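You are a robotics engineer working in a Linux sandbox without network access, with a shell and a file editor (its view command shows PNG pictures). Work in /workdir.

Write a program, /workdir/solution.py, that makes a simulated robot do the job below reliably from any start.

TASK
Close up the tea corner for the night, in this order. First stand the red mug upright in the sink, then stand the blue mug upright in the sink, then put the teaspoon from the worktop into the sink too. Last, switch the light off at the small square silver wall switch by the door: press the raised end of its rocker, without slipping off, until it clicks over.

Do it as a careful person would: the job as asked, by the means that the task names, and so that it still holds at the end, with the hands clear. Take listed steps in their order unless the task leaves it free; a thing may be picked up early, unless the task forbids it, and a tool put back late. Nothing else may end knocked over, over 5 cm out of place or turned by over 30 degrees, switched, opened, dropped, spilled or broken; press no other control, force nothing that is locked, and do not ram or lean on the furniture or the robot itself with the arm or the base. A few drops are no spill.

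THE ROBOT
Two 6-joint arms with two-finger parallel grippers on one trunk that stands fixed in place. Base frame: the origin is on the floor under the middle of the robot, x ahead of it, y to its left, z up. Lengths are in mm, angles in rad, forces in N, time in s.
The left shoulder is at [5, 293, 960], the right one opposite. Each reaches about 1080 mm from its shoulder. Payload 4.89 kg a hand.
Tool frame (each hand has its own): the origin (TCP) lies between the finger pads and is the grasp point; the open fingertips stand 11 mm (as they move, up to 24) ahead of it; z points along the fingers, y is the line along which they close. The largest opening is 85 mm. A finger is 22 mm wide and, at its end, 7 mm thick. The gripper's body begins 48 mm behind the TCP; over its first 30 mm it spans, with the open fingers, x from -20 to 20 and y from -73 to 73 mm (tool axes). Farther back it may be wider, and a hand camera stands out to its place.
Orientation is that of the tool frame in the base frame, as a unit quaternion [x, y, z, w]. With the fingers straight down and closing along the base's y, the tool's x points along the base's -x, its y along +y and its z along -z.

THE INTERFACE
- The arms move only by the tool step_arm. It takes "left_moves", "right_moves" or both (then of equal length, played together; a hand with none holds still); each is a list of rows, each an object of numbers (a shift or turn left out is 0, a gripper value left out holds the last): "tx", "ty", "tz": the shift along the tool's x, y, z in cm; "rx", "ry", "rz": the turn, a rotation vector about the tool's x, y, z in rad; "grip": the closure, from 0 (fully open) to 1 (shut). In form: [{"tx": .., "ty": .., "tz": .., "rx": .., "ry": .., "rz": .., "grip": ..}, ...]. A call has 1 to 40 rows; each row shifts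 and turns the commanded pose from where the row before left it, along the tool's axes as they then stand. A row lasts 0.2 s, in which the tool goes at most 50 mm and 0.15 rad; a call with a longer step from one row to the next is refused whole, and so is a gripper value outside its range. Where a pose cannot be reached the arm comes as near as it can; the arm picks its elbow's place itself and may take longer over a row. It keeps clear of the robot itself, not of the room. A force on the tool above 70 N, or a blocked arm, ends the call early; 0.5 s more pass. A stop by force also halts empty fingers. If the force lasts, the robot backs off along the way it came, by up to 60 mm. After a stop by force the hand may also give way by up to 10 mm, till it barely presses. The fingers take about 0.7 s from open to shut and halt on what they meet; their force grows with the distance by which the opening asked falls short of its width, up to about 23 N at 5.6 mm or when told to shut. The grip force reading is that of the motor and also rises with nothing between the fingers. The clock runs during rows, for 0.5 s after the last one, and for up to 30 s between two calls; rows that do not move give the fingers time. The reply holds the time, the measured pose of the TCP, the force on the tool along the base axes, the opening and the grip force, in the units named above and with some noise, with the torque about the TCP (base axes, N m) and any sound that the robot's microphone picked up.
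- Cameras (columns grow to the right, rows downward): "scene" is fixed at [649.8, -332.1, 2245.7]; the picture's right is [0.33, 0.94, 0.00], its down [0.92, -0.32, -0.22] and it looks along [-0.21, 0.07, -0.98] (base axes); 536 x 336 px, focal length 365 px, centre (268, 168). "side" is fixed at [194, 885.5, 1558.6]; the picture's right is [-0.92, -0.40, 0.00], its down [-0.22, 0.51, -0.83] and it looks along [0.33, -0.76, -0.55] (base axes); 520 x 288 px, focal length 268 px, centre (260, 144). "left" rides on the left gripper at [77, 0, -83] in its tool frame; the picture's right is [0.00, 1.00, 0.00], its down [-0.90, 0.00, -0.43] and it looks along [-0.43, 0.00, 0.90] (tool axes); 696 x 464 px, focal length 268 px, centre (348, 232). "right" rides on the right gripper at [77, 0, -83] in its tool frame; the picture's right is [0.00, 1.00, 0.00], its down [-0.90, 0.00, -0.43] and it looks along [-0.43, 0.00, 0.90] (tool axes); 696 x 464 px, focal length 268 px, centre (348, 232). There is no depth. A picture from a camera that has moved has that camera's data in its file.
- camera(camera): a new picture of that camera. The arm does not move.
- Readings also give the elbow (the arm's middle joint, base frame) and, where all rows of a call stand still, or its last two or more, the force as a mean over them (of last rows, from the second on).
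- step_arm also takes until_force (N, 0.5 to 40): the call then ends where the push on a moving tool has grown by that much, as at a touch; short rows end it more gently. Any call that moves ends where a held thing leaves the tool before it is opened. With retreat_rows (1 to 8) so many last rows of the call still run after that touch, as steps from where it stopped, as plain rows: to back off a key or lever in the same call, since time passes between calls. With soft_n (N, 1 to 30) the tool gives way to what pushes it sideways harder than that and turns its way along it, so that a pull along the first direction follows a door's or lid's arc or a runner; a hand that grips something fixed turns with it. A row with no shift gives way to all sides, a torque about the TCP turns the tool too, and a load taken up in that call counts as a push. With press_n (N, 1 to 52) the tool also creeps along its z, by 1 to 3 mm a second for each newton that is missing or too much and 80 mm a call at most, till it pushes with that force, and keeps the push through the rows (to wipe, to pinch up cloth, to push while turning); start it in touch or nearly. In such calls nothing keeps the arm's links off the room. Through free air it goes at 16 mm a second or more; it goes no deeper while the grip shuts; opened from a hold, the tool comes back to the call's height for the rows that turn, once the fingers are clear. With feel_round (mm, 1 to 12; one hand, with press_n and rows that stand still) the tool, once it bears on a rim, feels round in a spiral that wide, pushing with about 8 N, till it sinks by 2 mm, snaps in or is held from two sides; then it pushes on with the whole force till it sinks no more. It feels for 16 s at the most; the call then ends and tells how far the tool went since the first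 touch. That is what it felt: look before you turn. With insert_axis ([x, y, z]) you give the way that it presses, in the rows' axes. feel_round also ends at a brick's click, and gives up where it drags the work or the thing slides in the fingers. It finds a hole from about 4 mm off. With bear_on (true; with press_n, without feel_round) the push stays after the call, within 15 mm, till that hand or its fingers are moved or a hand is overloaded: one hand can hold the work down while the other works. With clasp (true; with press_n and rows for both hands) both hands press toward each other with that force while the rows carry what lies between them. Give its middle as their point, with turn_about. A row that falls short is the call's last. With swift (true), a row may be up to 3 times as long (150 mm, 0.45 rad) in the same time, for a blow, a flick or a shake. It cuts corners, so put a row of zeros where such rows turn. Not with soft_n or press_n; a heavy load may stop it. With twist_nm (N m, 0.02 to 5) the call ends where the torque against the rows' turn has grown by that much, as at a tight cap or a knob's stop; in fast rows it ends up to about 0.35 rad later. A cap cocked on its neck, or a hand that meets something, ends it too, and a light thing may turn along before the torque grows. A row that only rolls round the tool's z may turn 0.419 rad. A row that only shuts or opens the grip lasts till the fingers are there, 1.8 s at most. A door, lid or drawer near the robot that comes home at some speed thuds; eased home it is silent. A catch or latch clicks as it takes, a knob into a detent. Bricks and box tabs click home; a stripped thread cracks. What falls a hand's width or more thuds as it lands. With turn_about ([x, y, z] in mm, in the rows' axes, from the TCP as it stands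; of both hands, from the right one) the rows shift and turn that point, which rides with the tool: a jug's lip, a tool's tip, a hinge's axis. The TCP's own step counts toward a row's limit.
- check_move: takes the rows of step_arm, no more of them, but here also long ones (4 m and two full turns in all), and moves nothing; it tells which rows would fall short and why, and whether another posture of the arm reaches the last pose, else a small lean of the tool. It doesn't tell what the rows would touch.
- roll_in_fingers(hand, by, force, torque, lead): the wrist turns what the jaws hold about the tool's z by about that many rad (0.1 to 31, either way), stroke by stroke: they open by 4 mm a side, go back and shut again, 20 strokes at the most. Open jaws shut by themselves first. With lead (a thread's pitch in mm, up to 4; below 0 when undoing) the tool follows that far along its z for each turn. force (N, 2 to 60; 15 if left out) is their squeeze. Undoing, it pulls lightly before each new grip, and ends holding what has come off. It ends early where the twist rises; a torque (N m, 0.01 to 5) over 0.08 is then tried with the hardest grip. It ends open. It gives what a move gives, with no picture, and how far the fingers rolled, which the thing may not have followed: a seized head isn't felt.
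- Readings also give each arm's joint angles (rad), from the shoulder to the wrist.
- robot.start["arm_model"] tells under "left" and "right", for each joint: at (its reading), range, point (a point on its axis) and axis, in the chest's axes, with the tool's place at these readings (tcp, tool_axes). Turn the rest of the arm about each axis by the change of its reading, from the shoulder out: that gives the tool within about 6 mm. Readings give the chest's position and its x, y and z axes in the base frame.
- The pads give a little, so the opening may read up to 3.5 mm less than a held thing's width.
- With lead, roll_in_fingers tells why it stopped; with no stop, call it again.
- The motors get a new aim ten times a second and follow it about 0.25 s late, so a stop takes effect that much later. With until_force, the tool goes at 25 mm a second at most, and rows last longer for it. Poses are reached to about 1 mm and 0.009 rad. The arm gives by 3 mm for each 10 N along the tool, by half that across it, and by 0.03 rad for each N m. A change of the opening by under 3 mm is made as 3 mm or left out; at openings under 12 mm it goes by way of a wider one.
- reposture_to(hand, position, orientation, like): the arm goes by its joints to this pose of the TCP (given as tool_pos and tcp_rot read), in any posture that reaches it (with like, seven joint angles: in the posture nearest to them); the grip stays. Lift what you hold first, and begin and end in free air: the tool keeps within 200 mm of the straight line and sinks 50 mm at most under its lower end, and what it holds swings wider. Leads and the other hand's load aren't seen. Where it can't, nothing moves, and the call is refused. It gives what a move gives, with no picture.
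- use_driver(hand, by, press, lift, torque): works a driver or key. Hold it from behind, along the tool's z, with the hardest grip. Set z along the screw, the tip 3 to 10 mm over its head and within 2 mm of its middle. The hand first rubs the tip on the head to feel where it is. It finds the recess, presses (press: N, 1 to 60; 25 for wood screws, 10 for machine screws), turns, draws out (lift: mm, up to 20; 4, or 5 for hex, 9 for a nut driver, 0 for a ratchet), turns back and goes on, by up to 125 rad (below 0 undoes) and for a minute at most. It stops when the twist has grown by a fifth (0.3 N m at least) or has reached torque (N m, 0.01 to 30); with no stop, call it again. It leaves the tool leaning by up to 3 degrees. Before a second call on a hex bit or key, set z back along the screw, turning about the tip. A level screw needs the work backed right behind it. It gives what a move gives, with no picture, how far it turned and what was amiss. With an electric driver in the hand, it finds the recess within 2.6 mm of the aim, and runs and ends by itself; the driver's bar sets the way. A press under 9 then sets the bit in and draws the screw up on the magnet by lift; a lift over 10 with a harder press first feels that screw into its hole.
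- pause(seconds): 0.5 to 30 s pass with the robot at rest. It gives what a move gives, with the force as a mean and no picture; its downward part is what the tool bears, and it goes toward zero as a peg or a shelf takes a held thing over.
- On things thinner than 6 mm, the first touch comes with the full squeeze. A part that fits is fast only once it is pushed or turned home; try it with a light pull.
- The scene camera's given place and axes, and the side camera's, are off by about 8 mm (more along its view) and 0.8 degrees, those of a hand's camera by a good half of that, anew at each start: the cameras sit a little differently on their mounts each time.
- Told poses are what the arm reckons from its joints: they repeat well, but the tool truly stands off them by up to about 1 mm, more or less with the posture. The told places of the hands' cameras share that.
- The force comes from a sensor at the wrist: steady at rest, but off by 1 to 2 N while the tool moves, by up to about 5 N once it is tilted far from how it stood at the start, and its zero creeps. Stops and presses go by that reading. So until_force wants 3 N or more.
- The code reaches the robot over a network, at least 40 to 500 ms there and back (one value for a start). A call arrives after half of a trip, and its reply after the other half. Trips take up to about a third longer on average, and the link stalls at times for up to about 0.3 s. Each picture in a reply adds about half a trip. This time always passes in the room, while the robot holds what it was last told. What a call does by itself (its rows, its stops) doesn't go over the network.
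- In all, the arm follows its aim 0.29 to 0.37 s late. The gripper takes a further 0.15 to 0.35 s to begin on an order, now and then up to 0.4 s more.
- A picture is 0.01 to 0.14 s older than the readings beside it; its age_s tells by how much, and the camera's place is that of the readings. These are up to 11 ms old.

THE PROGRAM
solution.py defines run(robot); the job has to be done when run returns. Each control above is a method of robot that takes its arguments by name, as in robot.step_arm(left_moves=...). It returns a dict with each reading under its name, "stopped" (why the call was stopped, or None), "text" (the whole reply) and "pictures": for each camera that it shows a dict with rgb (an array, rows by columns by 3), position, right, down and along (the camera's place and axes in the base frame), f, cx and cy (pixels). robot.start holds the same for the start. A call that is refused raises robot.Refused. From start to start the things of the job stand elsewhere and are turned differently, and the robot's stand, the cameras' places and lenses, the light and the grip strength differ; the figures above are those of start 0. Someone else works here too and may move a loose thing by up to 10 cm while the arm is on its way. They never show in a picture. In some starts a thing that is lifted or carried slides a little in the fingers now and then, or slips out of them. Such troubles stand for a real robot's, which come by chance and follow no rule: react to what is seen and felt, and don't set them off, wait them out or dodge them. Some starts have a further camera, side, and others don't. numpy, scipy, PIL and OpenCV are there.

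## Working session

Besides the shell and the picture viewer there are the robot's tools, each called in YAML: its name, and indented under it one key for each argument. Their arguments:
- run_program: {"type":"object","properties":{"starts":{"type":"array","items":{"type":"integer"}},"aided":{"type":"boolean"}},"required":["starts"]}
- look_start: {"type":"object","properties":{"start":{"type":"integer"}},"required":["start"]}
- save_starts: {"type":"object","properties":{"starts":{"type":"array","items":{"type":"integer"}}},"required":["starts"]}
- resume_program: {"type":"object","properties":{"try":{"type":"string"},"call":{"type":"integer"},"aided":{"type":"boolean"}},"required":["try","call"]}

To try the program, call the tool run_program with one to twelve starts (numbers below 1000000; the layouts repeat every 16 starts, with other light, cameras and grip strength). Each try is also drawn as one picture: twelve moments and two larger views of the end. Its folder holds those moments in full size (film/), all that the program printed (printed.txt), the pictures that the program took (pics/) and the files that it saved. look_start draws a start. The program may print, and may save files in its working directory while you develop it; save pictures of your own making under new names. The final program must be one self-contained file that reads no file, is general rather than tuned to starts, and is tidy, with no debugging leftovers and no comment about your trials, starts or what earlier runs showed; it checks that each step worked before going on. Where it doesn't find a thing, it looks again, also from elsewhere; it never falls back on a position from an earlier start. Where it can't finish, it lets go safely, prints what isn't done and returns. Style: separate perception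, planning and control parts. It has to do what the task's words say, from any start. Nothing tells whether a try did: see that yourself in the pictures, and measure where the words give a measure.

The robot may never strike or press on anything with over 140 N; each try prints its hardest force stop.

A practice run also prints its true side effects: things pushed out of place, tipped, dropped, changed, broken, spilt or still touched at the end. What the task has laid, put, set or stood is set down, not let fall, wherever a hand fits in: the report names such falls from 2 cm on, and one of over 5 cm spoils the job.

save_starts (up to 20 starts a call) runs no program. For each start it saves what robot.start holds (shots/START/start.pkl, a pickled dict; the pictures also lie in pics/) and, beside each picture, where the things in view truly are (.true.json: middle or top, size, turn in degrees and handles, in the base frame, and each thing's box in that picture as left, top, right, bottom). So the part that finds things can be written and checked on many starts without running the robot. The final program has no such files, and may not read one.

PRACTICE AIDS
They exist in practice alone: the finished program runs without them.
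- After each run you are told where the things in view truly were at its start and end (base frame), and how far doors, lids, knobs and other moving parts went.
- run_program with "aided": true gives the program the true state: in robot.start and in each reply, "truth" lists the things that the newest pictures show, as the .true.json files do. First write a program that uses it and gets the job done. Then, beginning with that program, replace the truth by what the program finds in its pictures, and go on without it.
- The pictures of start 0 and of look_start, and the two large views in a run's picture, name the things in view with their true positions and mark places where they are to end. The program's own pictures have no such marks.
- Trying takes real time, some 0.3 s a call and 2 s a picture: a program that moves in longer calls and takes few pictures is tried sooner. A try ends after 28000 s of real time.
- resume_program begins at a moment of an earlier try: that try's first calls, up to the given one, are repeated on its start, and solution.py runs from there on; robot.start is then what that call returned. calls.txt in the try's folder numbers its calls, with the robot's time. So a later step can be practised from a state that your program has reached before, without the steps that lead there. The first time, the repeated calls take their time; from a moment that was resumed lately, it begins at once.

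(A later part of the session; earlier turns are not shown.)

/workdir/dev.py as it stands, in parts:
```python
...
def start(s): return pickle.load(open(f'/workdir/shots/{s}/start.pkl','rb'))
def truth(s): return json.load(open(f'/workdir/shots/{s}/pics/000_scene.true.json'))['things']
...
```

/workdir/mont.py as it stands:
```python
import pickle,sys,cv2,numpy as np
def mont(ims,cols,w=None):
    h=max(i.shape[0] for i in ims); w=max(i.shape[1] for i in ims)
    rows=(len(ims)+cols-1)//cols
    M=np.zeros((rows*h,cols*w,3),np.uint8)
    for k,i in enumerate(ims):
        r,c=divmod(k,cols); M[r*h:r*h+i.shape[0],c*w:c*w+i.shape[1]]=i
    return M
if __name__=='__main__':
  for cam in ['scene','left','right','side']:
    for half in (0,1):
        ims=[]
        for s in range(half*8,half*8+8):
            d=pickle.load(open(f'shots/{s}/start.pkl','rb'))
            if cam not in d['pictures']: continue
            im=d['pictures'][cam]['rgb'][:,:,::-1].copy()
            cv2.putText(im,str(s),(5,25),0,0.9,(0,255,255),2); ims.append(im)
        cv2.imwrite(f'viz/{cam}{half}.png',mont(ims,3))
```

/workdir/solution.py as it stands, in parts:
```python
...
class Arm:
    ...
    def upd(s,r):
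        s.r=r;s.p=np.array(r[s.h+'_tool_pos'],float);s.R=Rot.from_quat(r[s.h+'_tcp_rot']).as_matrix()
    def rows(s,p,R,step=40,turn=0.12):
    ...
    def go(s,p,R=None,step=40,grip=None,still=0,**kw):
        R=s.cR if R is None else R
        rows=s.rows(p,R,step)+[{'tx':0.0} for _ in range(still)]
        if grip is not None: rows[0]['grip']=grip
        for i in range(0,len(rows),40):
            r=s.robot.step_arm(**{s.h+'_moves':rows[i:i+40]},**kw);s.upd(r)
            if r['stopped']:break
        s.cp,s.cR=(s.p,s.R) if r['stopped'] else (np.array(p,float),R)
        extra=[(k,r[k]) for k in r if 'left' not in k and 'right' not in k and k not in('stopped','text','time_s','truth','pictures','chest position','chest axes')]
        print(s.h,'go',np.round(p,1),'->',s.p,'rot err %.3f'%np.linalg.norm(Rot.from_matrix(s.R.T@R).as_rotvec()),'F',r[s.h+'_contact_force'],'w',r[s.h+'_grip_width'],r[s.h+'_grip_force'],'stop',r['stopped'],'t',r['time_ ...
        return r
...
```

View /workdir/viz/a.png

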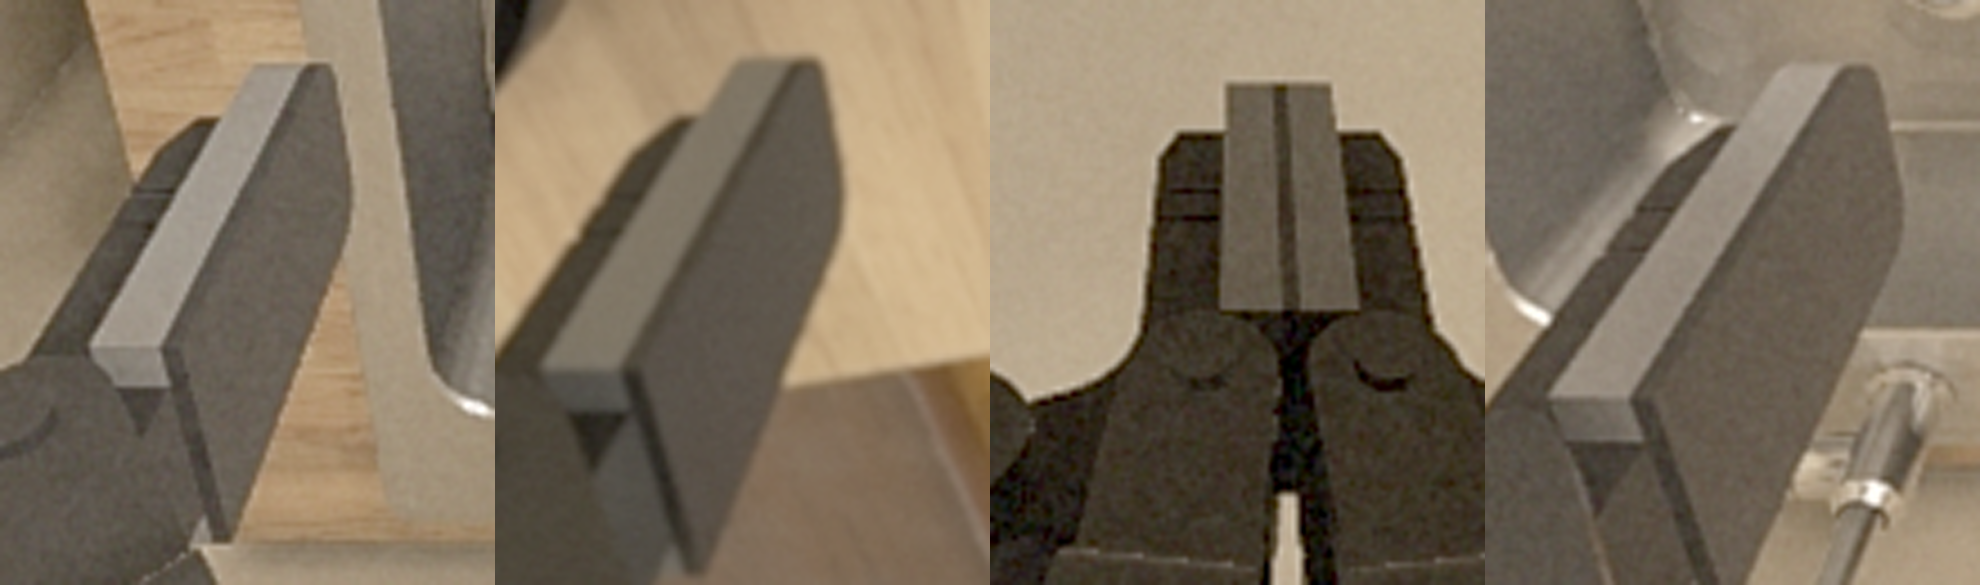

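```bash
cd /workdir
cat > parts/a_head.py <<'E'
"""Close up the tea corner: red mug, blue mug and teaspoon into the sink, then the light off.

Lengths are in mm, angles in rad, forces in N. A tool pose is (x, y, z, yaw, lean): the fingers
point straight down at lean 0 and tip towards the direction yaw as lean grows.
"""
from dataclasses import dataclass, field

import cv2
import numpy as np
from scipy.optimize import least_squares, minimize
from scipy.spatial.transform import Rotation

# ======================================================================================
# Shapes of the things (where they stand is measured in every run)
# ======================================================================================

MUG_RADIUS, MUG_HEIGHT, MUG_WALL = 39.0, 95.0, 4.5
MUG_HANDLE = np.array([(45, 80), (58, 81), (69, 72), (73, 56), (69, 39), (58, 27), (45, 22)], float)
SPOON_LENGTH, SPOON_HEIGHT = 140.0, 14.0
KETTLE_RADIUS, KETTLE_HEIGHT, KETTLE_HANDLE_REACH = 88.0, 240.0, 135.0

# The counter's frame: origin at worktop height over the middle of the bowl, x towards the wall.
WORKTOP = (-320.0, 300.0, -372.0, 830.0)
FLANGE = (-222.0, 272.0, -268.0, 268.0)
BOWL_MOUTH = (183.0, 229.0)
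BOWL_FLOOR = (173.0, 218.0)
BOWL_DEPTH = 170.0
DRAIN = (22.0, 0.0, 45.0)
TAP = [(230, 0, 0), (230, 0, 250), (200, 0, 315), (135, 0, 342), (70, 0, 315), (38, 0, 250), (37, 0, 210)]
TAP_LEVER = [(228, -66, 40), (234, -66, 155)]
SHELF_FRONT, SHELF_UNDERSIDE, BACK_WALL = 80.0, 620.0, 315.0
SHELF_BRACKETS = (-80.0, 585.0)


# ======================================================================================
# Geometry
# ======================================================================================

UP = np.array([0.0, 0.0, 1.0])


def wrap(angle):
    return (angle + np.pi) % (2 * np.pi) - np.pi


def heading(angle):
    """Level unit vector(s) in the direction of angle."""
    angle = np.asarray(angle, float)
    return np.stack([np.cos(angle), np.sin(angle), np.zeros_like(angle)], -1)


def tool_axes(pose):
    """Rotation matrix (columns: tool x, y, z) of one pose or of an array of poses."""
    pose = np.asarray(pose, float)
    ahead, side = heading(pose[..., 3]), heading(pose[..., 3] + np.pi / 2)
    cos, sin = np.cos(pose[..., 4:5]), np.sin(pose[..., 4:5])
    return np.stack([-ahead * cos - UP * sin, side, ahead * sin - UP * cos], -1)


def make_pose(position, yaw, lean=0.0):
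    return np.array([*position, yaw, lean], float)


def raised(pose, height):
    return pose + np.array([0.0, 0.0, height, 0.0, 0.0])


def tip_reach(opening):
    """How far the fingertips stand ahead of the TCP at this opening."""
    return float(np.interp(opening, (0, 25, 45, 65, 85), (24.0, 23.5, 21.5, 17.5, 11.0)))


@dataclass
class Counter:
    """The counter's frame within the base frame."""
    origin: np.ndarray
    yaw: float

    @property
    def axes(self):
        return np.stack([heading(self.yaw), heading(self.yaw + np.pi / 2), UP], -1)

    @property
    def top(self):
        return self.origin[2]

    @property
    def floor(self):
        return self.origin[2] - BOWL_DEPTH

    def to_base(self, points):
        return np.asarray(points, float) @ self.axes.T + self.origin

    def to_local(self, points):
        return (np.asarray(points, float) - self.origin) @ self.axes

    def in_bowl(self, point):
        x, y, z = self.to_local(point)
        return abs(x) < BOWL_MOUTH[0] and abs(y) < BOWL_MOUTH[1] and z < -BOWL_DEPTH / 2


@dataclass
class Thing:
    """A loose thing: the middle of its foot, and the direction of its handle (spoon: its bowl)."""
    kind: str
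    foot: np.ndarray
    yaw: float

    def outline(self):
        """Points on the thing's surface, in the base frame."""
        if self.kind == "spoon":
            along = np.linspace(-SPOON_LENGTH / 2, SPOON_LENGTH / 2, 8)[:, None] * heading(self.yaw)
            bowl = 50 * heading(self.yaw) + 15 * heading(self.yaw + np.array([-1, 1]) * np.pi / 2)
            return self.foot + np.vstack([along, bowl])
        ring = MUG_RADIUS * heading(np.linspace(0, 2 * np.pi, 12, endpoint=False))
        handle = (MUG_HANDLE[1::2, :1] + 5) * heading(self.yaw) + MUG_HANDLE[1::2, 1:] * UP
        return self.foot + np.vstack([ring, ring + MUG_HEIGHT * UP, handle])


E
cat > parts/c_planning.py <<'E'
# ======================================================================================
# Planning
# ======================================================================================

ROOMY = 35.0          # more clearance than this earns a plan nothing
LEAST_CLEARANCE = 6.0
CARRY_GAP = 35.0      # between a carried thing and the worktop
SET_DOWN_GAP = 25.0   # the last stretch of setting down is done by touch
MUG_OPENING, SPOON_OPENING = 40.0, 28.0
MUG_GRIP_DEPTH = 11.0
SPOON_GRIP_AT = -15.0
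LEANS = (0.0, 0.2, -0.2, 0.38, -0.38, 0.55, -0.55)
FAVOURITE_SPOTS = {"red": (-85.0, -70.0), "blue": (-85.0, 50.0), "spoon": (10.0, 135.0)}


class ArmModel:
    """Closed-form kinematics of one arm, in the elbow-up posture that it starts in."""

    def __init__(self, start, side):
        model = start["arm_model"][side]
        points = np.array(model["point"]) + np.array(start["chest position"])
        base, shoulder, _, elbow, wrist1, wrist2, wrist3 = points
        inward = np.array(model["axis"][1]) * (-1 if side == "left" else 1)
        self.sign = 1 if side == "left" else -1
        self.base = base
        self.shoulder_offset = (shoulder - base) @ inward
        self.forearm_offset = (wrist1 - base) @ inward
        self.wrist_offset = (wrist2 - base) @ inward
        self.upper_arm = np.linalg.norm(np.cross(elbow - shoulder, inward))
        self.forearm = np.linalg.norm(np.cross(wrist1 - elbow, inward))
        self.wrist_link = np.linalg.norm(wrist3 - wrist2)
        self.hand_length = np.linalg.norm(np.array(model["tcp"]) + start["chest position"] - wrist3)
        self.roll_limit = model["range"][6][1]

    def bearing(self, position):
        """Direction of the arm's plane when the wrist is at position."""
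        offset = position[..., :2] - self.base[:2]
        distance = np.maximum(np.linalg.norm(offset, axis=-1), self.wrist_offset + 1)
        return np.arctan2(offset[..., 1], offset[..., 0]) + self.sign * np.arcsin(self.wrist_offset / distance)

    def unwind(self, poses):
        """The same poses, with the yaw that lies within the last joint's range."""
        poses = np.array(poses, float)
        bearing = self.bearing(poses[..., :3] - tool_axes(poses)[..., 2] * self.hand_length)
        poses[..., 3] = bearing + wrap(poses[..., 3] - bearing)
        return poses

    def solve(self, poses):
        """For each pose: spheres round the links, and the slack (mm) to the nearest limit."""
        axes = tool_axes(poses)
        wrist3 = poses[:, :3] - axes[..., 2] * self.hand_length
        bearing = self.bearing(wrist3)
        ahead, inward = heading(bearing), heading(bearing - self.sign * np.pi / 2)
        link = self.sign * np.cross(inward, axes[..., 2])
        link /= np.linalg.norm(link, axis=1, keepdims=True) + 1e-9
        wrist2 = wrist3 - link * self.wrist_link
        wrist1 = wrist2 - inward * (self.wrist_offset - self.forearm_offset)
        out, rise = np.sum((wrist1 - self.base) * ahead, 1), wrist1[:, 2] - self.base[2]
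        span = np.hypot(out, rise)
        cos = (self.upper_arm ** 2 + span ** 2 - self.forearm ** 2) / (2 * self.upper_arm * span)
        slope = (np.arctan2(rise, out) + np.arccos(np.clip(cos, -1, 1)))[:, None]
        elbow = self.base + self.upper_arm * (ahead * np.cos(slope) + UP * np.sin(slope))

        bend = np.arccos(np.clip(np.sum(inward * axes[..., 2], 1), -1, 1))
        roll = np.arctan2(-np.sum(link * axes[..., 1], 1), -np.sum(link * axes[..., 0], 1))
        about = poses[:, 3] - bearing
        roll = about + wrap(-roll - about)
        slack = np.min([self.upper_arm + self.forearm - 6 - span, span - 260, out - 40,
                        200 * (2.35 - bend), 200 * (bend - 0.6),
                        200 * (self.roll_limit - 0.1 - np.abs(roll))], 0)

        centres = [elbow + (wrist1 - elbow) * part for part in np.linspace(0, 1, 9)]
        centres += [elbow + inward * self.shoulder_offset, wrist1 - inward * 15, (wrist1 + wrist2) / 2,
                    wrist2, wrist2 - link * 15, (wrist2 + wrist3) / 2, wrist3, wrist3 - axes[..., 2] * 15]
        radii = [65, 55] + [46] * 7 + [70] + [48] * 7
        return np.stack(centres, 1), np.array(radii, float), slack


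def hand_spheres(opening, load=None):
    """Spheres (x, y, z, radius, meant to touch) in the tool frame: the hand and what it carries."""
    tip, half = tip_reach(opening), opening / 2
    spheres = [(0, 0, z, 44, 0) for z in (-108, -140, -175, -205)]
    spheres += [(80, 0, -92, 29, 0), (52, 0, -118, 26, 0)]
    for side in (-1, 1):
        spheres += [(x, side * (half + 4), tip - z, 7, 1) for x in (-5, 5) for z in (7, 24)]
        spheres += [(0, side * (half + 16), tip - 46, 17, 1), (0, side * (36 + half / 2), -50, 19, 0),
                    (0, side * (48 + half / 6), -70, 20, 0), (0, side * 20, -72, 26, 0)]
    if load is not None:
        spheres += [(*point, 0, 1) for point in load]
    return np.array(spheres, float)


@dataclass
class Scene:
    """What the arms have to keep clear of."""
    counter: Counter
    things: dict = field(default_factory=dict)

    def _rods_and_posts(self, skip):
        """Rods (from, to, radius) and upright posts (foot, radius, height), in the base frame."""
        place = self.counter.to_base
        rods = [(place(a), place(b), 15) for chain in (TAP, TAP_LEVER) for a, b in zip(chain, chain[1:])]
        rods += [(place((BACK_WALL, y, 460)), place((130, y, SHELF_UNDERSIDE)), 15) for y in SHELF_BRACKETS]
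        posts = []
        for name, thing in self.things.items():
            ahead = heading(thing.yaw)
            if name == skip:
                continue
            if thing.kind == "mug":
                posts += [(thing.foot, MUG_RADIUS, MUG_HEIGHT), (thing.foot + 60 * ahead, 17, MUG_HEIGHT - 8)]
            elif thing.kind == "kettle":
                posts += [(thing.foot, KETTLE_RADIUS, KETTLE_HEIGHT),
                          (thing.foot + (KETTLE_HANDLE_REACH - 25) * ahead, 38, KETTLE_HEIGHT - 25)]
            else:
                middle = thing.foot + 2 * UP
                rods.append((middle - 60 * ahead, middle + 60 * ahead, SPOON_HEIGHT - 2))
        return rods, posts

    def distance(self, points, skip=None):
        """Distance of each point from the furniture and from the loose things other than skip."""
        x, y, z = np.moveaxis(self.counter.to_local(points), -1, 0)
        corner = 40.0
        half = [np.interp(z, (-BOWL_DEPTH, 0), (BOWL_FLOOR[k], BOWL_MOUTH[k] - 3)) - corner for k in (0, 1)]
        dx, dy = np.abs(x) - half[0], np.abs(y) - half[1]
        inside = corner - np.hypot(np.maximum(dx, 0), np.maximum(dy, 0)) - np.minimum(np.maximum(dx, dy), 0)
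        beside = np.max([inside, WORKTOP[0] - 40 - x, WORKTOP[2] - y], 0)
        nearest = self._off_corner(beside, z - 3)
        nearest = np.minimum(nearest, np.where(inside > 0, z + BOWL_DEPTH, np.inf))
        nearest = np.minimum(nearest, self._off_corner(SHELF_FRONT - x, SHELF_UNDERSIDE - z))
        nearest = np.minimum(nearest, BACK_WALL - x)
        rods, posts = self._rods_and_posts(skip)
        for a, b, radius in rods:
            offset = points - a
            part = np.clip(offset @ (b - a) / np.dot(b - a, b - a), 0, 1)
            offset = offset - part[..., None] * (b - a)
            nearest = np.minimum(nearest, np.sqrt(np.einsum("...k,...k", offset, offset)) - radius)
        for foot, radius, height in posts:
            aside = np.hypot(points[..., 0] - foot[0], points[..., 1] - foot[1]) - radius
            nearest = np.minimum(nearest, self._off_corner(aside, points[..., 2] - foot[2] - height))
        return nearest

    @staticmethod
    def _off_corner(a, b):
        """Signed distance from the region where both a and b are negative."""
        return np.hypot(np.maximum(a, 0), np.maximum(b, 0)) + np.minimum(np.maximum(a, b), 0)


@dataclass
class Transfer:
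    """Where to take a thing, where to set it down, and its outline in the tool frame."""
    grasp: np.ndarray
    place: np.ndarray
    load: np.ndarray


class Planner:
    """Chooses grasps, places and routes for one arm."""

    def __init__(self, arm, scene):
        self.arm, self.scene = arm, scene

    def clearance(self, poses, spheres, skip=None):
        """Least gap to the room at each pose, or the joints' slack where that is the tighter."""
        poses = np.atleast_2d(poses)
        links, link_radii, slack = self.arm.solve(poses)
        result = np.where(slack < 0, slack, LEAST_CLEARANCE + 2 * slack)
        fit = slack >= 0
        hand = poses[fit, None, :3] + np.einsum("nij,kj->nki", tool_axes(poses[fit]), spheres[:, :3])
        gaps = self.scene.distance(np.concatenate([hand, links[fit]], 1), skip)
        result[fit] = np.minimum(result[fit], np.min(gaps - np.r_[spheres[:, 3], link_radii], 1))
        return result

    def route(self, start, goal, spheres, skip=None):
        """Waypoints of a short, clear way from start to goal, or None."""
        ends = self.clearance(np.array([start, goal]), spheres, skip)
        if ends[1] < 0:
            return None
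        needed, wanted = min(LEAST_CLEARANCE, ends.min() - 2), min(ROOMY - 10, ends.min())
        best, best_cost = None, np.inf
        for length, way in sorted(self._ways(start, goal), key=lambda option: option[0]):
            if length >= best_cost:
                break
            gaps = self.clearance(subdivide(way, 15.0, 0.08), spheres, skip)
            cost = length + 25 * max(0, wanted - gaps.min()) + 1.0 * np.sum(np.maximum(0, ROOMY - 10 - gaps))
            if gaps.min() >= needed and cost < best_cost:
                best, best_cost = way[1:], cost
        return best

    def _ways(self, start, goal):
        """Candidate ways with their lengths: straight, or up and over, drawn back or round the front."""
        front = np.r_[-self.scene.counter.axes[:, 0], 0, 0]
        ways = [[start, goal]]
        for rise in (0, 45, 100, 170, 260):
            for pull in (0, 50, 130):
                a, b = (self._drawn_back(pose, pull, max(start[2], goal[2]) + rise) for pose in (start, goal))
                ways += [[start, a, goal], [start, b, goal], [start, a, b, goal]]
                for detour in (90, 200):
                    for turn in (a, (a + b) / 2, b):
                        ways.append([start, a, np.r_[(a[:3] + b[:3]) / 2, turn[3:]] + detour * front, b, goal])
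        return [(np.linalg.norm(np.diff(way, axis=0)[:, :3], axis=1).sum() + len(way), np.array(way)) for way in ways]

    def _drawn_back(self, pose, pull, height):
        towards = self.arm.base[:2] - pose[:2]
        return np.r_[pose[:2] + pull * towards / np.linalg.norm(towards), height, pose[3:]]

    def transfer(self, name):
        """The best way to take a thing and set it down in the sink, or None."""
        thing = self.scene.things[name]
        opening = MUG_OPENING if thing.kind == "mug" else SPOON_OPENING
        grasps, costs, families = self._grasps(thing)
        costs = costs + self._approach_cost(grasps, hand_spheres(opening), name, (SET_DOWN_GAP, 60))
        best, best_cost, tried = None, np.inf, []
        for index in np.argsort(costs):
            if costs[index] >= best_cost:
                break
            if tried.count(families[index]) >= 2:
                continue
            tried.append(families[index])
            place, cost, load = self.placement(name, grasps[index])
            if costs[index] + cost < best_cost:
                best, best_cost = Transfer(grasps[index], place, load), costs[index] + cost
        return best

    def _grasps(self, thing):
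        """Candidate grasps with their costs and a key shared by those that carry the thing alike."""
        options = []
        for lean in LEANS:
            if thing.kind == "mug":
                for off_handle in np.radians(np.arange(60, 301, 12)):
                    for side in (-1, 1):
                        around = thing.yaw + off_handle
                        position = (thing.foot + (MUG_RADIUS - MUG_WALL / 2) * heading(around)
                                    + (MUG_HEIGHT - MUG_GRIP_DEPTH) * UP)
                        cost = 3 * abs(np.sin(off_handle)) + 40 * abs(lean)
                        options.append((make_pose(position, around + side * np.pi / 2, lean), cost, (lean, side)))
            else:
                height = tip_reach(0) * np.cos(lean) + 11 * abs(np.sin(lean)) + 1.5
                for turn in (0, np.pi):
                    position = (thing.foot + SPOON_GRIP_AT * heading(thing.yaw) + height * UP
                                - np.tan(lean) * (height - 8) * heading(thing.yaw + turn))
                    options.append((make_pose(position, thing.yaw + turn, lean), 70 * abs(lean), (lean, turn)))
        grasps, costs, families = zip(*options)
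        return self.arm.unwind(grasps), np.array(costs), families

    def _approach_cost(self, poses, spheres, skip, heights):
        """Cost of coming straight down to each pose: zero where there is room, infinite where none."""
        gap = self.clearance(poses, spheres[spheres[:, 4] == 0], skip)
        for height in heights:
            fit = gap >= LEAST_CLEARANCE
            bonus = ROOMY - SET_DOWN_GAP if height <= SET_DOWN_GAP else 0
            above = self.clearance(raised(poses[fit], height), spheres, skip)
            gap[fit] = np.minimum(gap[fit], np.where(above > SET_DOWN_GAP - 6, above + bonus, above))
        twist = np.abs(poses[:, 3] - self.arm.bearing(poses[:, :3]))
        return np.where(gap >= LEAST_CLEARANCE, np.maximum(0, ROOMY - gap) ** 2 / 12 + 1.5 * twist, np.inf)

    def placement(self, name, grasp):
        """The best pose for setting down a thing taken at grasp, its cost, and the load's outline."""
        thing, counter = self.scene.things[name], self.scene.counter
        axes = tool_axes(grasp)
        load, foot = (thing.outline() - grasp[:3]) @ axes, (thing.foot - grasp[:3]) @ axes
        spots = np.array([(x, y, -BOWL_DEPTH) for x in np.arange(-110, 111, 20) for y in np.arange(-150, 151, 20)], float)
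        yaws = np.arange(0, 2 * np.pi, np.pi / 9)
        spots, yaws = np.repeat(spots, len(yaws), 0), np.tile(yaws, len(spots))
        poses = np.c_[counter.to_base(spots), yaws, np.full(len(yaws), grasp[4])]
        poses[:, :3] -= tool_axes(poses) @ foot
        poses = self.arm.unwind(poses)

        lying = counter.to_local(poses[:, None, :3] + np.einsum("nij,kj->nki", tool_axes(poses), load))
        off_drain = np.hypot(lying[..., 0] - DRAIN[0], lying[..., 1] - DRAIN[1]) - DRAIN[2]
        off_drain = np.where(lying[..., 2] < 5 - BOWL_DEPTH, off_drain, np.inf).min(1)
        fit = (off_drain > 6) & (np.hypot(spots[:, 0] - DRAIN[0], spots[:, 1] - DRAIN[1]) > DRAIN[2])
        fit &= self.arm.solve(poses)[2] > 0
        poses, spots = poses[fit], spots[fit]
        if not len(poses):
            return None, np.inf, load
        costs = 0.15 * np.linalg.norm(spots[:, :2] - FAVOURITE_SPOTS[name], axis=1)
        costs += 1.5 * np.abs(poses[:, 3] - grasp[3])
        opening = MUG_OPENING if thing.kind == "mug" else SPOON_OPENING
        costs += self._approach_cost(poses, hand_spheres(opening, load), name, (SET_DOWN_GAP, 75, 130, BOWL_DEPTH + CARRY_GAP))
        best = np.argmin(costs)
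        return poses[best], costs[best], load


def subdivide(way, step, turn):
    """Poses along the waypoints, at most step and turn apart, both ends included."""
    poses = [np.asarray(way[0], float)[None]]
    for a, b in zip(way, way[1:]):
        count = int(np.ceil(max(np.linalg.norm((b - a)[:3]) / step, np.linalg.norm((b - a)[3:]) / turn)))
        poses.append(a + (b - a) * np.linspace(0, 1, count + 1)[1:, None])
    return np.vstack(poses)


E
cat > tplan.py <<'E'
import time,sys
exec(open('parts/a_head.py').read()+open('parts/c_planning.py').read())
import dev
np.set_printoptions(precision=2,suppress=True,linewidth=150)
def scene_of(s):
    T=dev.truth(s);c=Counter(np.array(T[1]['top'])+[0,0,170],0.)
    sc=Scene(c)
    for n,t in zip(['red','blue'],[T[0],T[2]]):
        a=np.radians(t['yaw']);sc.things[n]=Thing('mug',np.r_[t['centre'][:2],910]-19*heading(a),a)
    sc.things['spoon']=Thing('spoon',np.r_[T[3]['centre'][:2],910],np.radians(T[3]['yaw']))
    sc.things['kettle']=Thing('kettle',c.to_base([55,603,0]),-np.pi/2)
    return sc
if __name__=='__main__':
  d=dev.start(0)
  for side in('left','right'):
    A=ArmModel(d,side);print(vars(A)) if side=='left' else 0
    print(A.solve(np.array([[*d[side+'_tool_pos'],0,0]]))[0][0,[0,8,12,15]].round().tolist())
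  for s in range(16):
    d=dev.start(s);sc=scene_of(s);P=Planner(ArmModel(d,'left'),sc)
    for n in('red','blue','spoon'):
        t=time.time();T=P.transfer(n);t=time.time()-t
        if T is None: print(s,n,'NONE');continue
        th=sc.things[n];foot=T.place[:3]+tool_axes(T.place)@((th.foot-T.grasp[:3])@tool_axes(T.grasp))
        sp=hand_spheres(6,T.load);t2=time.time()
        way=P.route(raised(T.grasp,CARRY_GAP),raised(T.place,BOWL_DEPTH+CARRY_GAP),sp,n);t2=time.time()-t2
        g=P.clearance(subdivide(np.vstack([raised(T.grasp,CARRY_GAP),way]),10,.05),sp,n).min() if way is not None else -99
        h=hand_spheres(40);h=h[h[:,4]==0]
        print(s,n,'grasp',T.grasp,'spot',sc.counter.to_local(foot)[:2].round(),'yaw %.2f'%T.place[3],'clear %.0f %.0f route %.0f'%(P.clearance(T.grasp,h,n)[0],P.clearance(T.place,h,n)[0],g),None if way is None else (len(way),round(way[:,2].max()-T.grasp[2])),'t %.1f %.1f'%(t,t2))
        sc.things[n]=Thing(th.kind,foot,th.yaw+T.place[3]-T.grasp[3])
E
python3 tplan.py
```

```text
{'sign': 1, 'base': array([ 60. , 420. , 959.9]), 'shoulder_offset': np.float64(138.00635), 'forearm_offset': np.float64(6.993179999999995), 'wrist_offset': np.float64(134.0222), 'upper_arm': np.float64(425.0466174522932), 'forearm': np.float64(392.04398244114003), 'wrist_link': np.float64(141.45550537183067), 'hand_length': np.float64(142.10035186444816), 'roll_limit': 3.05433}
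[[-63.0, 473.0, 1363.0], [281.0, 317.0, 1469.0], [231.0, 200.0, 1469.0], [360.0, 144.0, 1469.0]]
[[-82.0, -475.0, 1357.0], [266.0, -333.0, 1469.0], [220.0, -214.0, 1469.0], [352.0, -163.0, 1469.0]]
0 red grasp [459.23 267.71 994.     0.09  -0.2 ] spot [-90. -70.] yaw -0.70 clear 111 33 route 32 (1, 35) t 0.6 0.0
0 blue grasp [716.62 246.43 994.     0.38  -0.2 ] spot [-50.  90.] yaw -0.70 clear 46 30 route 32 (1, 35) t 0.6 0.0
0 spoon grasp [489.88 493.33 935.5    1.36   0.  ] spot [  50. -110.] yaw 0.35 clear 54 15 route 20 (2, 35) t 0.2 0.0
1 red grasp [605.76 248.36 994.    -0.99  -0.2 ] spot [-90. -30.] yaw -0.35 clear 111 20 route 26 (1, 35) t 0.8 0.0
1 blue grasp [783.69 212.68 994.     0.33  -0.2 ] spot [-70.  90.] yaw -0.35 clear 43 30 route 32 (1, 35) t 0.5 0.0
1 spoon NONE
2 red grasp [460.68 155.04 994.     0.07  -0.2 ] spot [-90. -50.] yaw -0.70 clear 111 35 route 29 (1, 35) t 0.6 0.0
2 blue grasp [724.23  89.73 994.    -0.24  -0.2 ] spot [-50.  70.] yaw -1.05 clear 35 28 route 32 (1, 35) t 0.3 0.0
2 spoon NONE
3 red grasp [578.77 180.1  994.    -0.63  -0.2 ] spot [-90. -50.] yaw -0.70 clear 65 35 route 25 (1, 35) t 0.5 0.0
3 blue grasp [693.83 119.78 994.    -0.49  -0.2 ] spot [-50.  70.] yaw -1.05 clear 52 28 route 31 (1, 35) t 0.6 0.0
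3 spoon NONE
4 red grasp [526.37 393.42 994.     0.24  -0.2 ] spot [-110.  -10.] yaw -1.05 clear 111 28 route 24 (1, 35) t 0.9 0.0
4 blue grasp [848.13 115.23 994.    -1.87  -0.55] spot [-50. 130.] yaw -1.40 clear 20 29 route 25 (1, 35) t 0.1 0.0
4 spoon NONE
5 red grasp [577.73 206.69 994.    -1.29  -0.2 ] spot [-110.  -10.] yaw -1.05 clear 111 27 route 32 (1, 35) t 0.9 0.0
5 blue grasp [900.37 164.84 994.    -1.76  -0.55] spot [-70. 130.] yaw 0.35 clear 28 43 route 32 (4, 35) t 0.3 0.0
5 spoon NONE
6 red grasp [561.85 209.98 994.    -0.09  -0.2 ] spot [-110.  -10.] yaw -1.05 clear 81 28 route 32 (1, 35) t 0.7 0.0
6 blue grasp [724.66 139.85 994.    -0.23  -0.2 ] spot [-50. 130.] yaw -0.35 clear 59 30 route 32 (1, 35) t 0.6 0.0
6 spoon NONE
7 red grasp [661.32 309.93 994.    -0.66  -0.2 ] spot [-90. -50.] yaw -0.70 clear 82 31 route 26 (1, 35) t 0.6 0.0
7 blue grasp [757.39 256.28 994.     1.24  -0.2 ] spot [-90.  70.] yaw -0.70 clear 58 29 route 32 (1, 35) t 0.9 0.0
7 spoon NONE
8 red grasp [443.61 327.83 994.     0.38  -0.2 ] spot [-90. -70.] yaw -0.70 clear 111 33 route 32 (1, 35) t 0.6 0.0
8 blue grasp [746.72 238.71 994.    -0.94  -0.2 ] spot [-90.  50.] yaw -0.70 clear 44 30 route 32 (1, 35) t 0.8 0.0
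8 spoon grasp [492.58 528.87 935.5    0.28   0.  ] spot [ 50. -90.] yaw 0.70 clear 54 24 route 15 (2, 205) t 0.2 0.2
9 red grasp [588.76 285.21 994.    -0.14  -0.2 ] spot [-90. -70.] yaw -0.70 clear 71 33 route 25 (2, 35) t 0.5 0.0
9 blue grasp [688.84 198.55 994.    -0.1   -0.2 ] spot [-90.  50.] yaw -0.70 clear 82 30 route 32 (1, 35) t 0.5 0.0
9 spoon NONE
10 red grasp [621.28 198.36 994.     1.05  -0.2 ] spot [-70.  50.] yaw -0.35 clear 111 30 route 32 (1, 35) t 1.1 0.0
10 blue NONE
10 spoon NONE
11 red grasp [697.35 176.45 994.    -0.93  -0.2 ] spot [-70. -90.] yaw 0.00 clear 46 24 route 32 (2, 35) t 1.2 0.0
11 blue grasp [785.87 165.13 994.     1.22  -0.2 ] spot [-90.  50.] yaw -0.70 clear 37 30 route 32 (1, 35) t 0.7 0.0
11 spoon NONE
12 red grasp [516.74 177.39 994.     0.4   -0.2 ] spot [-70.  50.] yaw -0.35 clear 111 30 route 32 (1, 35) t 1.0 0.0
12 blue NONE
12 spoon NONE
13 red grasp [564.79 262.26 994.    -1.08  -0.2 ] spot [-90. -70.] yaw -0.70 clear 104 33 route 27 (1, 35) t 0.7 0.0
13 blue grasp [705.51 201.24 994.     1.22  -0.2 ] spot [-70.  70.] yaw -0.35 clear 63 30 route 32 (1, 35) t 1.0 0.0
13 spoon NONE
14 red grasp [582.42 117.63 994.    -1.33  -0.2 ] spot [-110.  -10.] yaw -1.05 clear 76 28 route 32 (1, 35) t 1.0 0.0
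14 blue grasp [782.53 121.36 994.    -0.89  -0.2 ] spot [-30.  90.] yaw -0.35 clear 37 30 route 32 (1, 35) t 1.0 0.0
14 spoon NONE
15 red grasp [608.78 230.32 994.    -0.4   -0.2 ] spot [-90. -70.] yaw -0.70 clear 110 33 route 27 (1, 35) t 0.6 0.0
15 blue NONE
15 spoon grasp [687.53 219.92 937.71  -1.59  -0.55] spot [-90.  90.] yaw -1.05 clear 48 8 route 7 (2, 35) t 0.2 0.0
```

```bash
cd /workdir; python3 - <<'E'
s=open('parts/c_planning.py').read()
s=s.replace("base, shoulder, _, elbow, wrist1, wrist2, wrist3 = points","base, shoulder, _, elbow, wrist1, wrist2, flange = points\n        along = np.array(model[\"tool_axes\"][2])")
s=s.replace("self.wrist_link = np.linalg.norm(wrist3 - wrist2)","self.wrist_link = np.linalg.norm(np.cross(flange - wrist2, along))")
s=s.replace("""np.linalg.norm(np.array(model["tcp"]) + start["chest position"] - wrist3)""","""(np.array(model["tcp"]) + start["chest position"] - wrist2) @ along""")
open('parts/c_planning.py','w').write(s)
E
python3 tplan.py | cut -c1-150
```

```text
{'sign': 1, 'base': array([ 60. , 420. , 959.9]), 'shoulder_offset': np.float64(138.00635), 'forearm_offset': np.float64(6.993179999999995), 'wrist_of
[[6.0, 443.0, 1381.0], [319.0, 300.0, 1569.0], [269.0, 184.0, 1569.0], [360.0, 144.0, 1569.0]]
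[[-13.0, -448.0, 1378.0], [304.0, -318.0, 1569.0], [258.0, -199.0, 1569.0], [352.0, -163.0, 1569.0]]
0 red grasp [459.23 267.71 994.     0.09   0.  ] spot [-90. -70.] yaw -1.40 clear 112 54 route 30 (1, 35) t 0.3 0.0
0 blue grasp [737.39 267.93 994.     1.22   0.  ] spot [-70. 110.] yaw 1.05 clear 41 62 route 32 (1, 35) t 0.4 0.0
0 spoon grasp [489.88 493.33 935.5    1.36   0.  ] spot [ 70. 130.] yaw 1.05 clear 54 35 route 32 (1, 35) t 0.0 0.0
1 red grasp [605.76 248.36 994.    -0.99   0.2 ] spot [-70. -10.] yaw -0.70 clear 111 30 route 32 (1, 35) t 0.7 0.0
1 blue grasp [798.86 214.54 994.    -0.09   0.  ] spot [-30.  90.] yaw 0.35 clear 38 32 route 32 (1, 35) t 0.4 0.0
1 spoon NONE
2 red grasp [460.68 155.04 994.     0.07   0.2 ] spot [-70. -70.] yaw -0.70 clear 111 30 route 32 (1, 35) t 0.7 0.0
2 blue grasp [755.74 154.34 994.    -0.66   0.  ] spot [-90.  50.] yaw -1.05 clear 38 53 route 32 (1, 35) t 0.2 0.0
2 spoon grasp [475.73 359.64 935.5   -0.31   0.  ] spot [50. 90.] yaw -0.70 clear 54 37 route 32 (1, 35) t 0.0 0.0
3 red grasp [578.77 180.1  994.    -0.63   0.2 ] spot [-70. -70.] yaw -0.70 clear 83 30 route 32 (1, 35) t 0.6 0.0
3 blue grasp [691.61 183.39 994.     0.56   0.  ] spot [-90.  50.] yaw -1.05 clear 46 53 route 31 (1, 35) t 0.2 0.0
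3 spoon grasp [421.57 257.92 935.5    1.47   0.  ] spot [ 10. 130.] yaw -0.35 clear 54 29 route 32 (1, 35) t 0.0 0.0
4 red grasp [526.37 393.42 994.     0.24   0.38] spot [-90. -70.] yaw -1.05 clear 108 37 route 25 (1, 35) t 0.8 0.0
4 blue grasp [876.26  68.41 994.    -0.19   0.2 ] spot [-30.  90.] yaw -1.05 clear 43 40 route 32 (1, 35) t 0.2 0.0
4 spoon NONE
5 red grasp [577.73 206.69 994.    -1.29   0.38] spot [-90. -70.] yaw -1.05 clear 108 37 route 32 (1, 35) t 0.9 0.0
5 blue grasp [925.7  122.69 994.    -0.3    0.38] spot [-10.  90.] yaw -0.70 clear 36 33 route 32 (1, 35) t 0.3 0.0
5 spoon grasp [562.7  381.9  935.5   -0.42   0.  ] spot [-110.  150.] yaw 1.05 clear 54 6 route 32 (1, 35) t 0.1 0.0
6 red grasp [561.85 209.98 994.    -0.09   0.38] spot [-90. -70.] yaw -1.05 clear 106 37 route 32 (1, 35) t 0.8 0.0
6 blue grasp [725.92 211.73 994.     0.19   0.  ] spot [-70.  70.] yaw -0.70 clear 36 43 route 32 (1, 35) t 0.2 0.0
6 spoon grasp [535.14 479.15 937.21  -0.33   0.2 ] spot [70. 90.] yaw -0.70 clear 54 23 route 32 (1, 35) t 0.1 0.0
7 red grasp [661.32 309.93 994.    -0.66   0.2 ] spot [-70. -50.] yaw -0.70 clear 100 30 route 32 (1, 35) t 0.5 0.0
7 blue grasp [755.67 248.79 994.     1.45   0.  ] spot [-70.  70.] yaw -0.70 clear 96 43 route 32 (1, 35) t 0.2 0.0
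7 spoon grasp [700.6  434.77 935.5    1.4    0.  ] spot [ 10. 130.] yaw -0.35 clear 28 18 route 22 (1, 35) t 0.1 0.0
8 red grasp [443.61 327.83 994.     0.38   0.  ] spot [-90. -90.] yaw -1.05 clear 112 53 route 32 (1, 35) t 0.3 0.0
8 blue grasp [746.72 238.71 994.    -0.94   0.  ] spot [-90.  50.] yaw -1.05 clear 40 53 route 32 (1, 35) t 0.3 0.0
8 spoon grasp [492.58 528.87 935.5    0.28   0.  ] spot [ 70. 110.] yaw -0.35 clear 54 39 route 32 (1, 35) t 0.0 0.0
9 red grasp [588.76 285.21 994.    -0.14   0.2 ] spot [-70. -70.] yaw -0.70 clear 87 30 route 32 (4, 35) t 0.5 0.0
9 blue grasp [688.84 198.55 994.    -0.1    0.  ] spot [-90.  50.] yaw -1.05 clear 92 53 route 32 (1, 35) t 0.2 0.0
9 spoon grasp [490.04 468.24 935.5    1.08   0.  ] spot [ 10. 130.] yaw -0.35 clear 54 29 route 32 (1, 35) t 0.0 0.0
10 red grasp [660.74 215.93 994.    -0.21   0.38] spot [-90. -70.] yaw -1.05 clear 100 37 route 32 (1, 35) t 0.7 0.0
10 blue grasp [921.11 221.31 994.     0.75   0.38] spot [-90.  50.] yaw -1.05 clear 35 33 route 32 (1, 35) t 0.0 0.0
10 spoon grasp [644.   289.74 935.5    0.02   0.  ] spot [ 10. 130.] yaw -0.35 clear 54 19 route 32 (1, 35) t 0.1 0.0
11 red grasp [701.3  169.86 994.    -1.13   0.2 ] spot [-70. -70.] yaw -0.70 clear 47 30 route 32 (1, 35) t 0.5 0.0
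11 blue grasp [793.97 178.09 994.     0.8    0.  ] spot [-90.  50.] yaw -1.05 clear 60 53 route 32 (1, 35) t 0.2 0.0
11 spoon grasp [509.15 487.91 935.5    0.14   0.  ] spot [ 50. 110.] yaw -0.35 clear 54 37 route 30 (1, 35) t 0.0 0.0
12 red grasp [516.74 177.39 994.     0.4    0.38] spot [-90. -30.] yaw -1.05 clear 108 37 route 32 (1, 35) t 0.8 0.0
12 blue grasp [896.88 131.57 994.    -0.17   0.2 ] spot [-30.  90.] yaw -1.05 clear 28 40 route 32 (1, 35) t 0.2 0.0
12 spoon NONE
13 red grasp [564.79 262.26 994.    -1.08   0.  ] spot [-90.  10.] yaw -1.05 clear 112 44 route 32 (1, 35) t 0.7 0.0
13 blue grasp [705.51 201.24 994.     1.22   0.  ] spot [-10. 110.] yaw 1.05 clear 94 51 route 32 (1, 35) t 0.8 0.0
13 spoon NONE
14 red grasp [582.42 117.63 994.    -1.33   0.38] spot [-90. -70.] yaw -1.05 clear 88 37 route 32 (1, 35) t 0.6 0.0
14 blue grasp [782.53 121.36 994.    -0.89   0.  ] spot [-50.  70.] yaw -0.35 clear 60 38 route 32 (1, 35) t 0.3 0.0
14 spoon grasp [596.74 398.68 937.21  -0.42   0.2 ] spot [ 90. 110.] yaw -0.35 clear 54 18 route 20 (1, 35) t 0.1 0.0
15 red grasp [608.78 230.32 994.    -0.4    0.2 ] spot [-70. -70.] yaw -0.70 clear 111 30 route 32 (1, 35) t 0.5 0.0
15 blue grasp [907.6  146.91 994.    -0.14   0.2 ] spot [-70.  50.] yaw 0.70 clear 34 29 route 31 (4, 35) t 0.1 0.0
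15 spoon grasp [687.74 232.   935.5   -1.59   0.  ] spot [ 30. 130.] yaw -0.35 clear 54 29 route 26 (1, 35) t 0.0 0.0
```

```bash
cd /workdir; python3 - <<'E'
s=open('parts/c_planning.py').read()
s=s.replace('''FAVOURITE_SPOTS = {"red": (-85.0, -70.0), "blue": (-85.0, 50.0), "spoon": (10.0, 135.0)}
''','''# The sink fills from its far side, so that the near side stays free for what comes later.
FAVOURITE_SPOTS = {"red": (-90.0, -95.0), "blue": (-90.0, 25.0), "spoon": (-10.0, 130.0)}
KEEP_FREE_FROM = {"red": -35.0, "blue": 75.0, "spoon": np.inf}
''')
s=s.replace('''        costs = costs + self._approach_cost(grasps, hand_spheres(opening), name, (SET_DOWN_GAP, 60))
''','''        approach = [raised(grasps, HOVER), raised(grasps, SET_DOWN_GAP)]
        costs = costs + self._approach_cost(grasps, approach, hand_spheres(opening), name)
''')
a=s.index('    def _approach_cost');b=s.index('    def placement')
s=s[:a]+'''    def _approach_cost(self, poses, approach, spheres, skip):
        """Cost of coming down to each pose by way of approach: zero with room, infinite with none."""
        gap = self.clearance(poses, spheres[spheres[:, 4] == 0], skip)
        for stage in reversed(approach):
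            fit = gap >= LEAST_CLEARANCE
            gap[fit] = np.minimum(gap[fit], self.clearance(stage[fit], spheres, skip))
        twist = np.abs(poses[:, 3] - self.arm.bearing(poses[:, :3]))
        return np.where(gap >= LEAST_CLEARANCE, np.maximum(0, ROOMY - gap) ** 2 / 8 + 1.5 * twist, np.inf)

    def descent(self, place):
        """Waypoints from above the rim down to just over place, slanting in from the worktop's side."""
        aside = np.r_[self.scene.counter.axes[:, 1], 0, 0]
        stages = ((BOWL_DEPTH + CARRY_GAP, 55), (160, 28), (115, 0), (70, 0), (SET_DOWN_GAP, 0))
        return [raised(place, height) + shift * aside for height, shift in stages]

'''+s[b:]
s=s.replace('''        poses, spots = poses[fit], spots[fit]
''','''        poses, spots, lying = poses[fit], spots[fit], lying[fit]
''')
s=s.replace('''        costs += 1.5 * np.abs(poses[:, 3] - grasp[3])
''','''        costs += 0.7 * np.maximum(0, lying[..., 1].max(1) - KEEP_FREE_FROM[name])
        costs += 1.5 * np.abs(poses[:, 3] - grasp[3])
''')
s=s.replace("self._approach_cost(poses, hand_spheres(opening, load), name, (SET_DOWN_GAP, 75, 130, BOWL_DEPTH + CARRY_GAP))","self._approach_cost(poses, self.descent(poses), hand_spheres(opening, load), name)")
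s=s.replace("ROOMY = 35.0 ","ROOMY = 28.0 ").replace("SET_DOWN_GAP = 25.0 ","HOVER = 60.0          # over a grasp, for a last look\nSET_DOWN_GAP = 30.0 ").replace("ROOMY - 10","ROOMY")
s=s.replace("np.arange(-110, 111, 20) for y in np.arange(-150, 151, 20)","np.arange(-110, 111, 20) for y in np.arange(-155, 146, 20)")
open('parts/c_planning.py','w').write(s)
s=open('tplan.py').read()
s=s.replace("raised(T.place,BOWL_DEPTH+CARRY_GAP)","P.descent(T.place)[0]").replace("print(s,n,'grasp',T.grasp,","print(s,n,'grasp',T.grasp[3:],").replace("print(vars(A)) if side=='left' else 0","")
open('tplan.py','w').write(s)
E
python3 tplan.py | cut -c1-150 | tail -48 | sed 's/grasp //; s/clear //'
```

```text
0 red [0.09 0.  ] spot [-90. -95.] yaw -0.70 112 23 route 32 (1, 35) t 0.4 0.0
0 blue [1.01 0.  ] spot [-90.  25.] yaw 0.70 49 23 route 32 (1, 35) t 0.1 0.0
0 spoon [1.36 0.  ] spot [ 10. 125.] yaw -0.00 54 26 route 32 (1, 35) t 0.0 0.0
1 red [-0.99  0.38] spot [-70. -75.] yaw -1.05 108 45 route 32 (1, 35) t 0.7 0.0
1 blue [-0.09  0.  ] spot [-90.  25.] yaw -0.70 38 23 route 32 (1, 35) t 0.1 0.0
1 spoon [-0.61  0.  ] spot [-10. 125.] yaw -0.35 54 31 route 32 (1, 35) t 0.0 0.0
2 red [0.07 0.2 ] spot [-90. -95.] yaw -1.05 111 44 route 31 (1, 35) t 0.6 0.0
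2 blue [0.17 0.  ] spot [-90.  25.] yaw 0.70 69 23 route 32 (1, 35) t 0.2 0.0
2 spoon [-0.31  0.  ] spot [ 10. 125.] yaw -0.00 54 26 route 32 (1, 35) t 0.0 0.0
3 red [-0.63  0.2 ] spot [-70. -95.] yaw -0.70 83 30 route 32 (1, 35) t 0.4 0.0
3 blue [0.56 0.  ] spot [-90.  25.] yaw -1.05 46 49 route 31 (1, 35) t 0.2 0.0
3 spoon [1.47 0.  ] spot [-10. 125.] yaw -0.35 54 31 route 32 (1, 35) t 0.0 0.0
4 red [0.24 0.38] spot [ -90. -115.] yaw -1.05 108 37 route 32 (2, 80) t 0.7 0.0
4 blue [1.27 0.  ] spot [-90.  25.] yaw -1.05 47 49 route 32 (1, 35) t 0.3 0.0
4 spoon [-1.95  0.  ] spot [-10. 125.] yaw -0.35 54 31 route 32 (1, 35) t 0.0 0.0
5 red [0.8 0.2] spot [-110.  -75.] yaw -1.05 111 24 route 32 (1, 35) t 0.7 0.0
5 blue [0.75 0.38] spot [-90.  25.] yaw -1.05 49 37 route 32 (1, 35) t 0.2 0.0
5 spoon [-0.42  0.  ] spot [-10. 125.] yaw -0.35 54 31 route 32 (1, 35) t 0.0 0.0
6 red [-1.34  0.38] spot [-70. -75.] yaw -1.05 39 49 route 32 (1, 35) t 0.7 0.0
6 blue [-0.02  0.  ] spot [-90.  25.] yaw -0.70 27 23 route 28 (1, 35) t 0.2 0.0
6 spoon [-0.33  0.  ] spot [ 10. 125.] yaw -0.35 54 24 route 32 (1, 35) t 0.0 0.0
7 red [-0.66  0.2 ] spot [-70. -95.] yaw -0.70 100 30 route 32 (1, 35) t 0.5 0.0
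7 blue [1.24 0.  ] spot [-90.  25.] yaw -1.05 89 49 route 32 (1, 35) t 0.2 0.0
7 spoon [1.4 0. ] spot [-10. 125.] yaw -0.35 28 31 route 30 (1, 35) t 0.0 0.0
8 red [0.38 0.  ] spot [-90. -95.] yaw -0.70 112 23 route 32 (1, 35) t 0.3 0.0
8 blue [-0.1  0. ] spot [-90.  25.] yaw 0.70 99 23 route 32 (1, 35) t 0.2 0.0
8 spoon [0.28 0.  ] spot [ 10. 125.] yaw -0.00 54 26 route 32 (1, 35) t 0.0 0.0
9 red [-0.14  0.2 ] spot [-70. -95.] yaw -0.70 87 30 route 32 (4, 35) t 0.4 0.0
9 blue [-0.1  0. ] spot [-90.  25.] yaw -0.70 92 23 route 32 (1, 35) t 0.2 0.0
9 spoon [1.08 0.  ] spot [-10. 125.] yaw -0.35 54 31 route 32 (1, 35) t 0.0 0.0
10 red [-0.21  0.38] spot [-90. -95.] yaw -1.05 100 37 route 32 (1, 35) t 0.6 0.0
10 blue [0.75 0.38] spot [-90.   5.] yaw -1.05 35 37 route 32 (1, 35) t 0.3 0.0
10 spoon [0.02 0.  ] spot [-10. 125.] yaw -0.00 54 26 route 32 (1, 35) t 0.0 0.0
11 red [-1.55  0.2 ] spot [-70. -95.] yaw -0.70 31 30 route 32 (1, 35) t 0.5 0.0
11 blue [0.8 0. ] spot [-90.  25.] yaw -1.05 60 49 route 32 (1, 35) t 0.2 0.0
11 spoon [0.14 0.  ] spot [ 10. 125.] yaw 0.00 54 26 route 32 (1, 35) t 0.0 0.0
12 red [0.4  0.38] spot [-90. -75.] yaw -1.05 108 37 route 32 (1, 35) t 0.5 0.0
12 blue [-0.17  0.2 ] spot [-10.  85.] yaw -0.35 28 37 route 32 (1, 35) t 0.2 0.0
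12 spoon [-0.42 -0.2 ] spot [-110.   25.] yaw 1.05 31 10 route 30 (1, 35) t 0.1 0.0
13 red [1.01 0.2 ] spot [-90. -95.] yaw -1.05 111 44 route 31 (1, 35) t 0.6 0.0
13 blue [-0.03  0.  ] spot [-90.  25.] yaw -1.05 37 49 route 32 (1, 35) t 0.2 0.0
13 spoon [-0.12  0.  ] spot [-10. 125.] yaw -0.35 54 31 route 32 (1, 35) t 0.0 0.0
14 red [0.77 0.2 ] spot [-110.  -75.] yaw -1.05 111 24 route 32 (1, 35) t 0.6 0.0
14 blue [-0.89  0.  ] spot [-110.   25.] yaw -2.09 60 37 route 32 (1, 35) t 0.4 0.0
14 spoon [-0.42  0.  ] spot [ 30. 125.] yaw -0.35 54 24 route 32 (1, 35) t 0.0 0.0
15 red [-0.4  0.2] spot [-70. -95.] yaw -0.70 111 30 route 32 (1, 35) t 0.4 0.0
15 blue [-0.14  0.2 ] spot [-70.  25.] yaw 0.70 34 29 route 32 (4, 35) t 0.1 0.0
15 spoon [-1.59  0.  ] spot [-10. 125.] yaw 0.00 54 26 route 32 (1, 35) t 0.0 0.0
```

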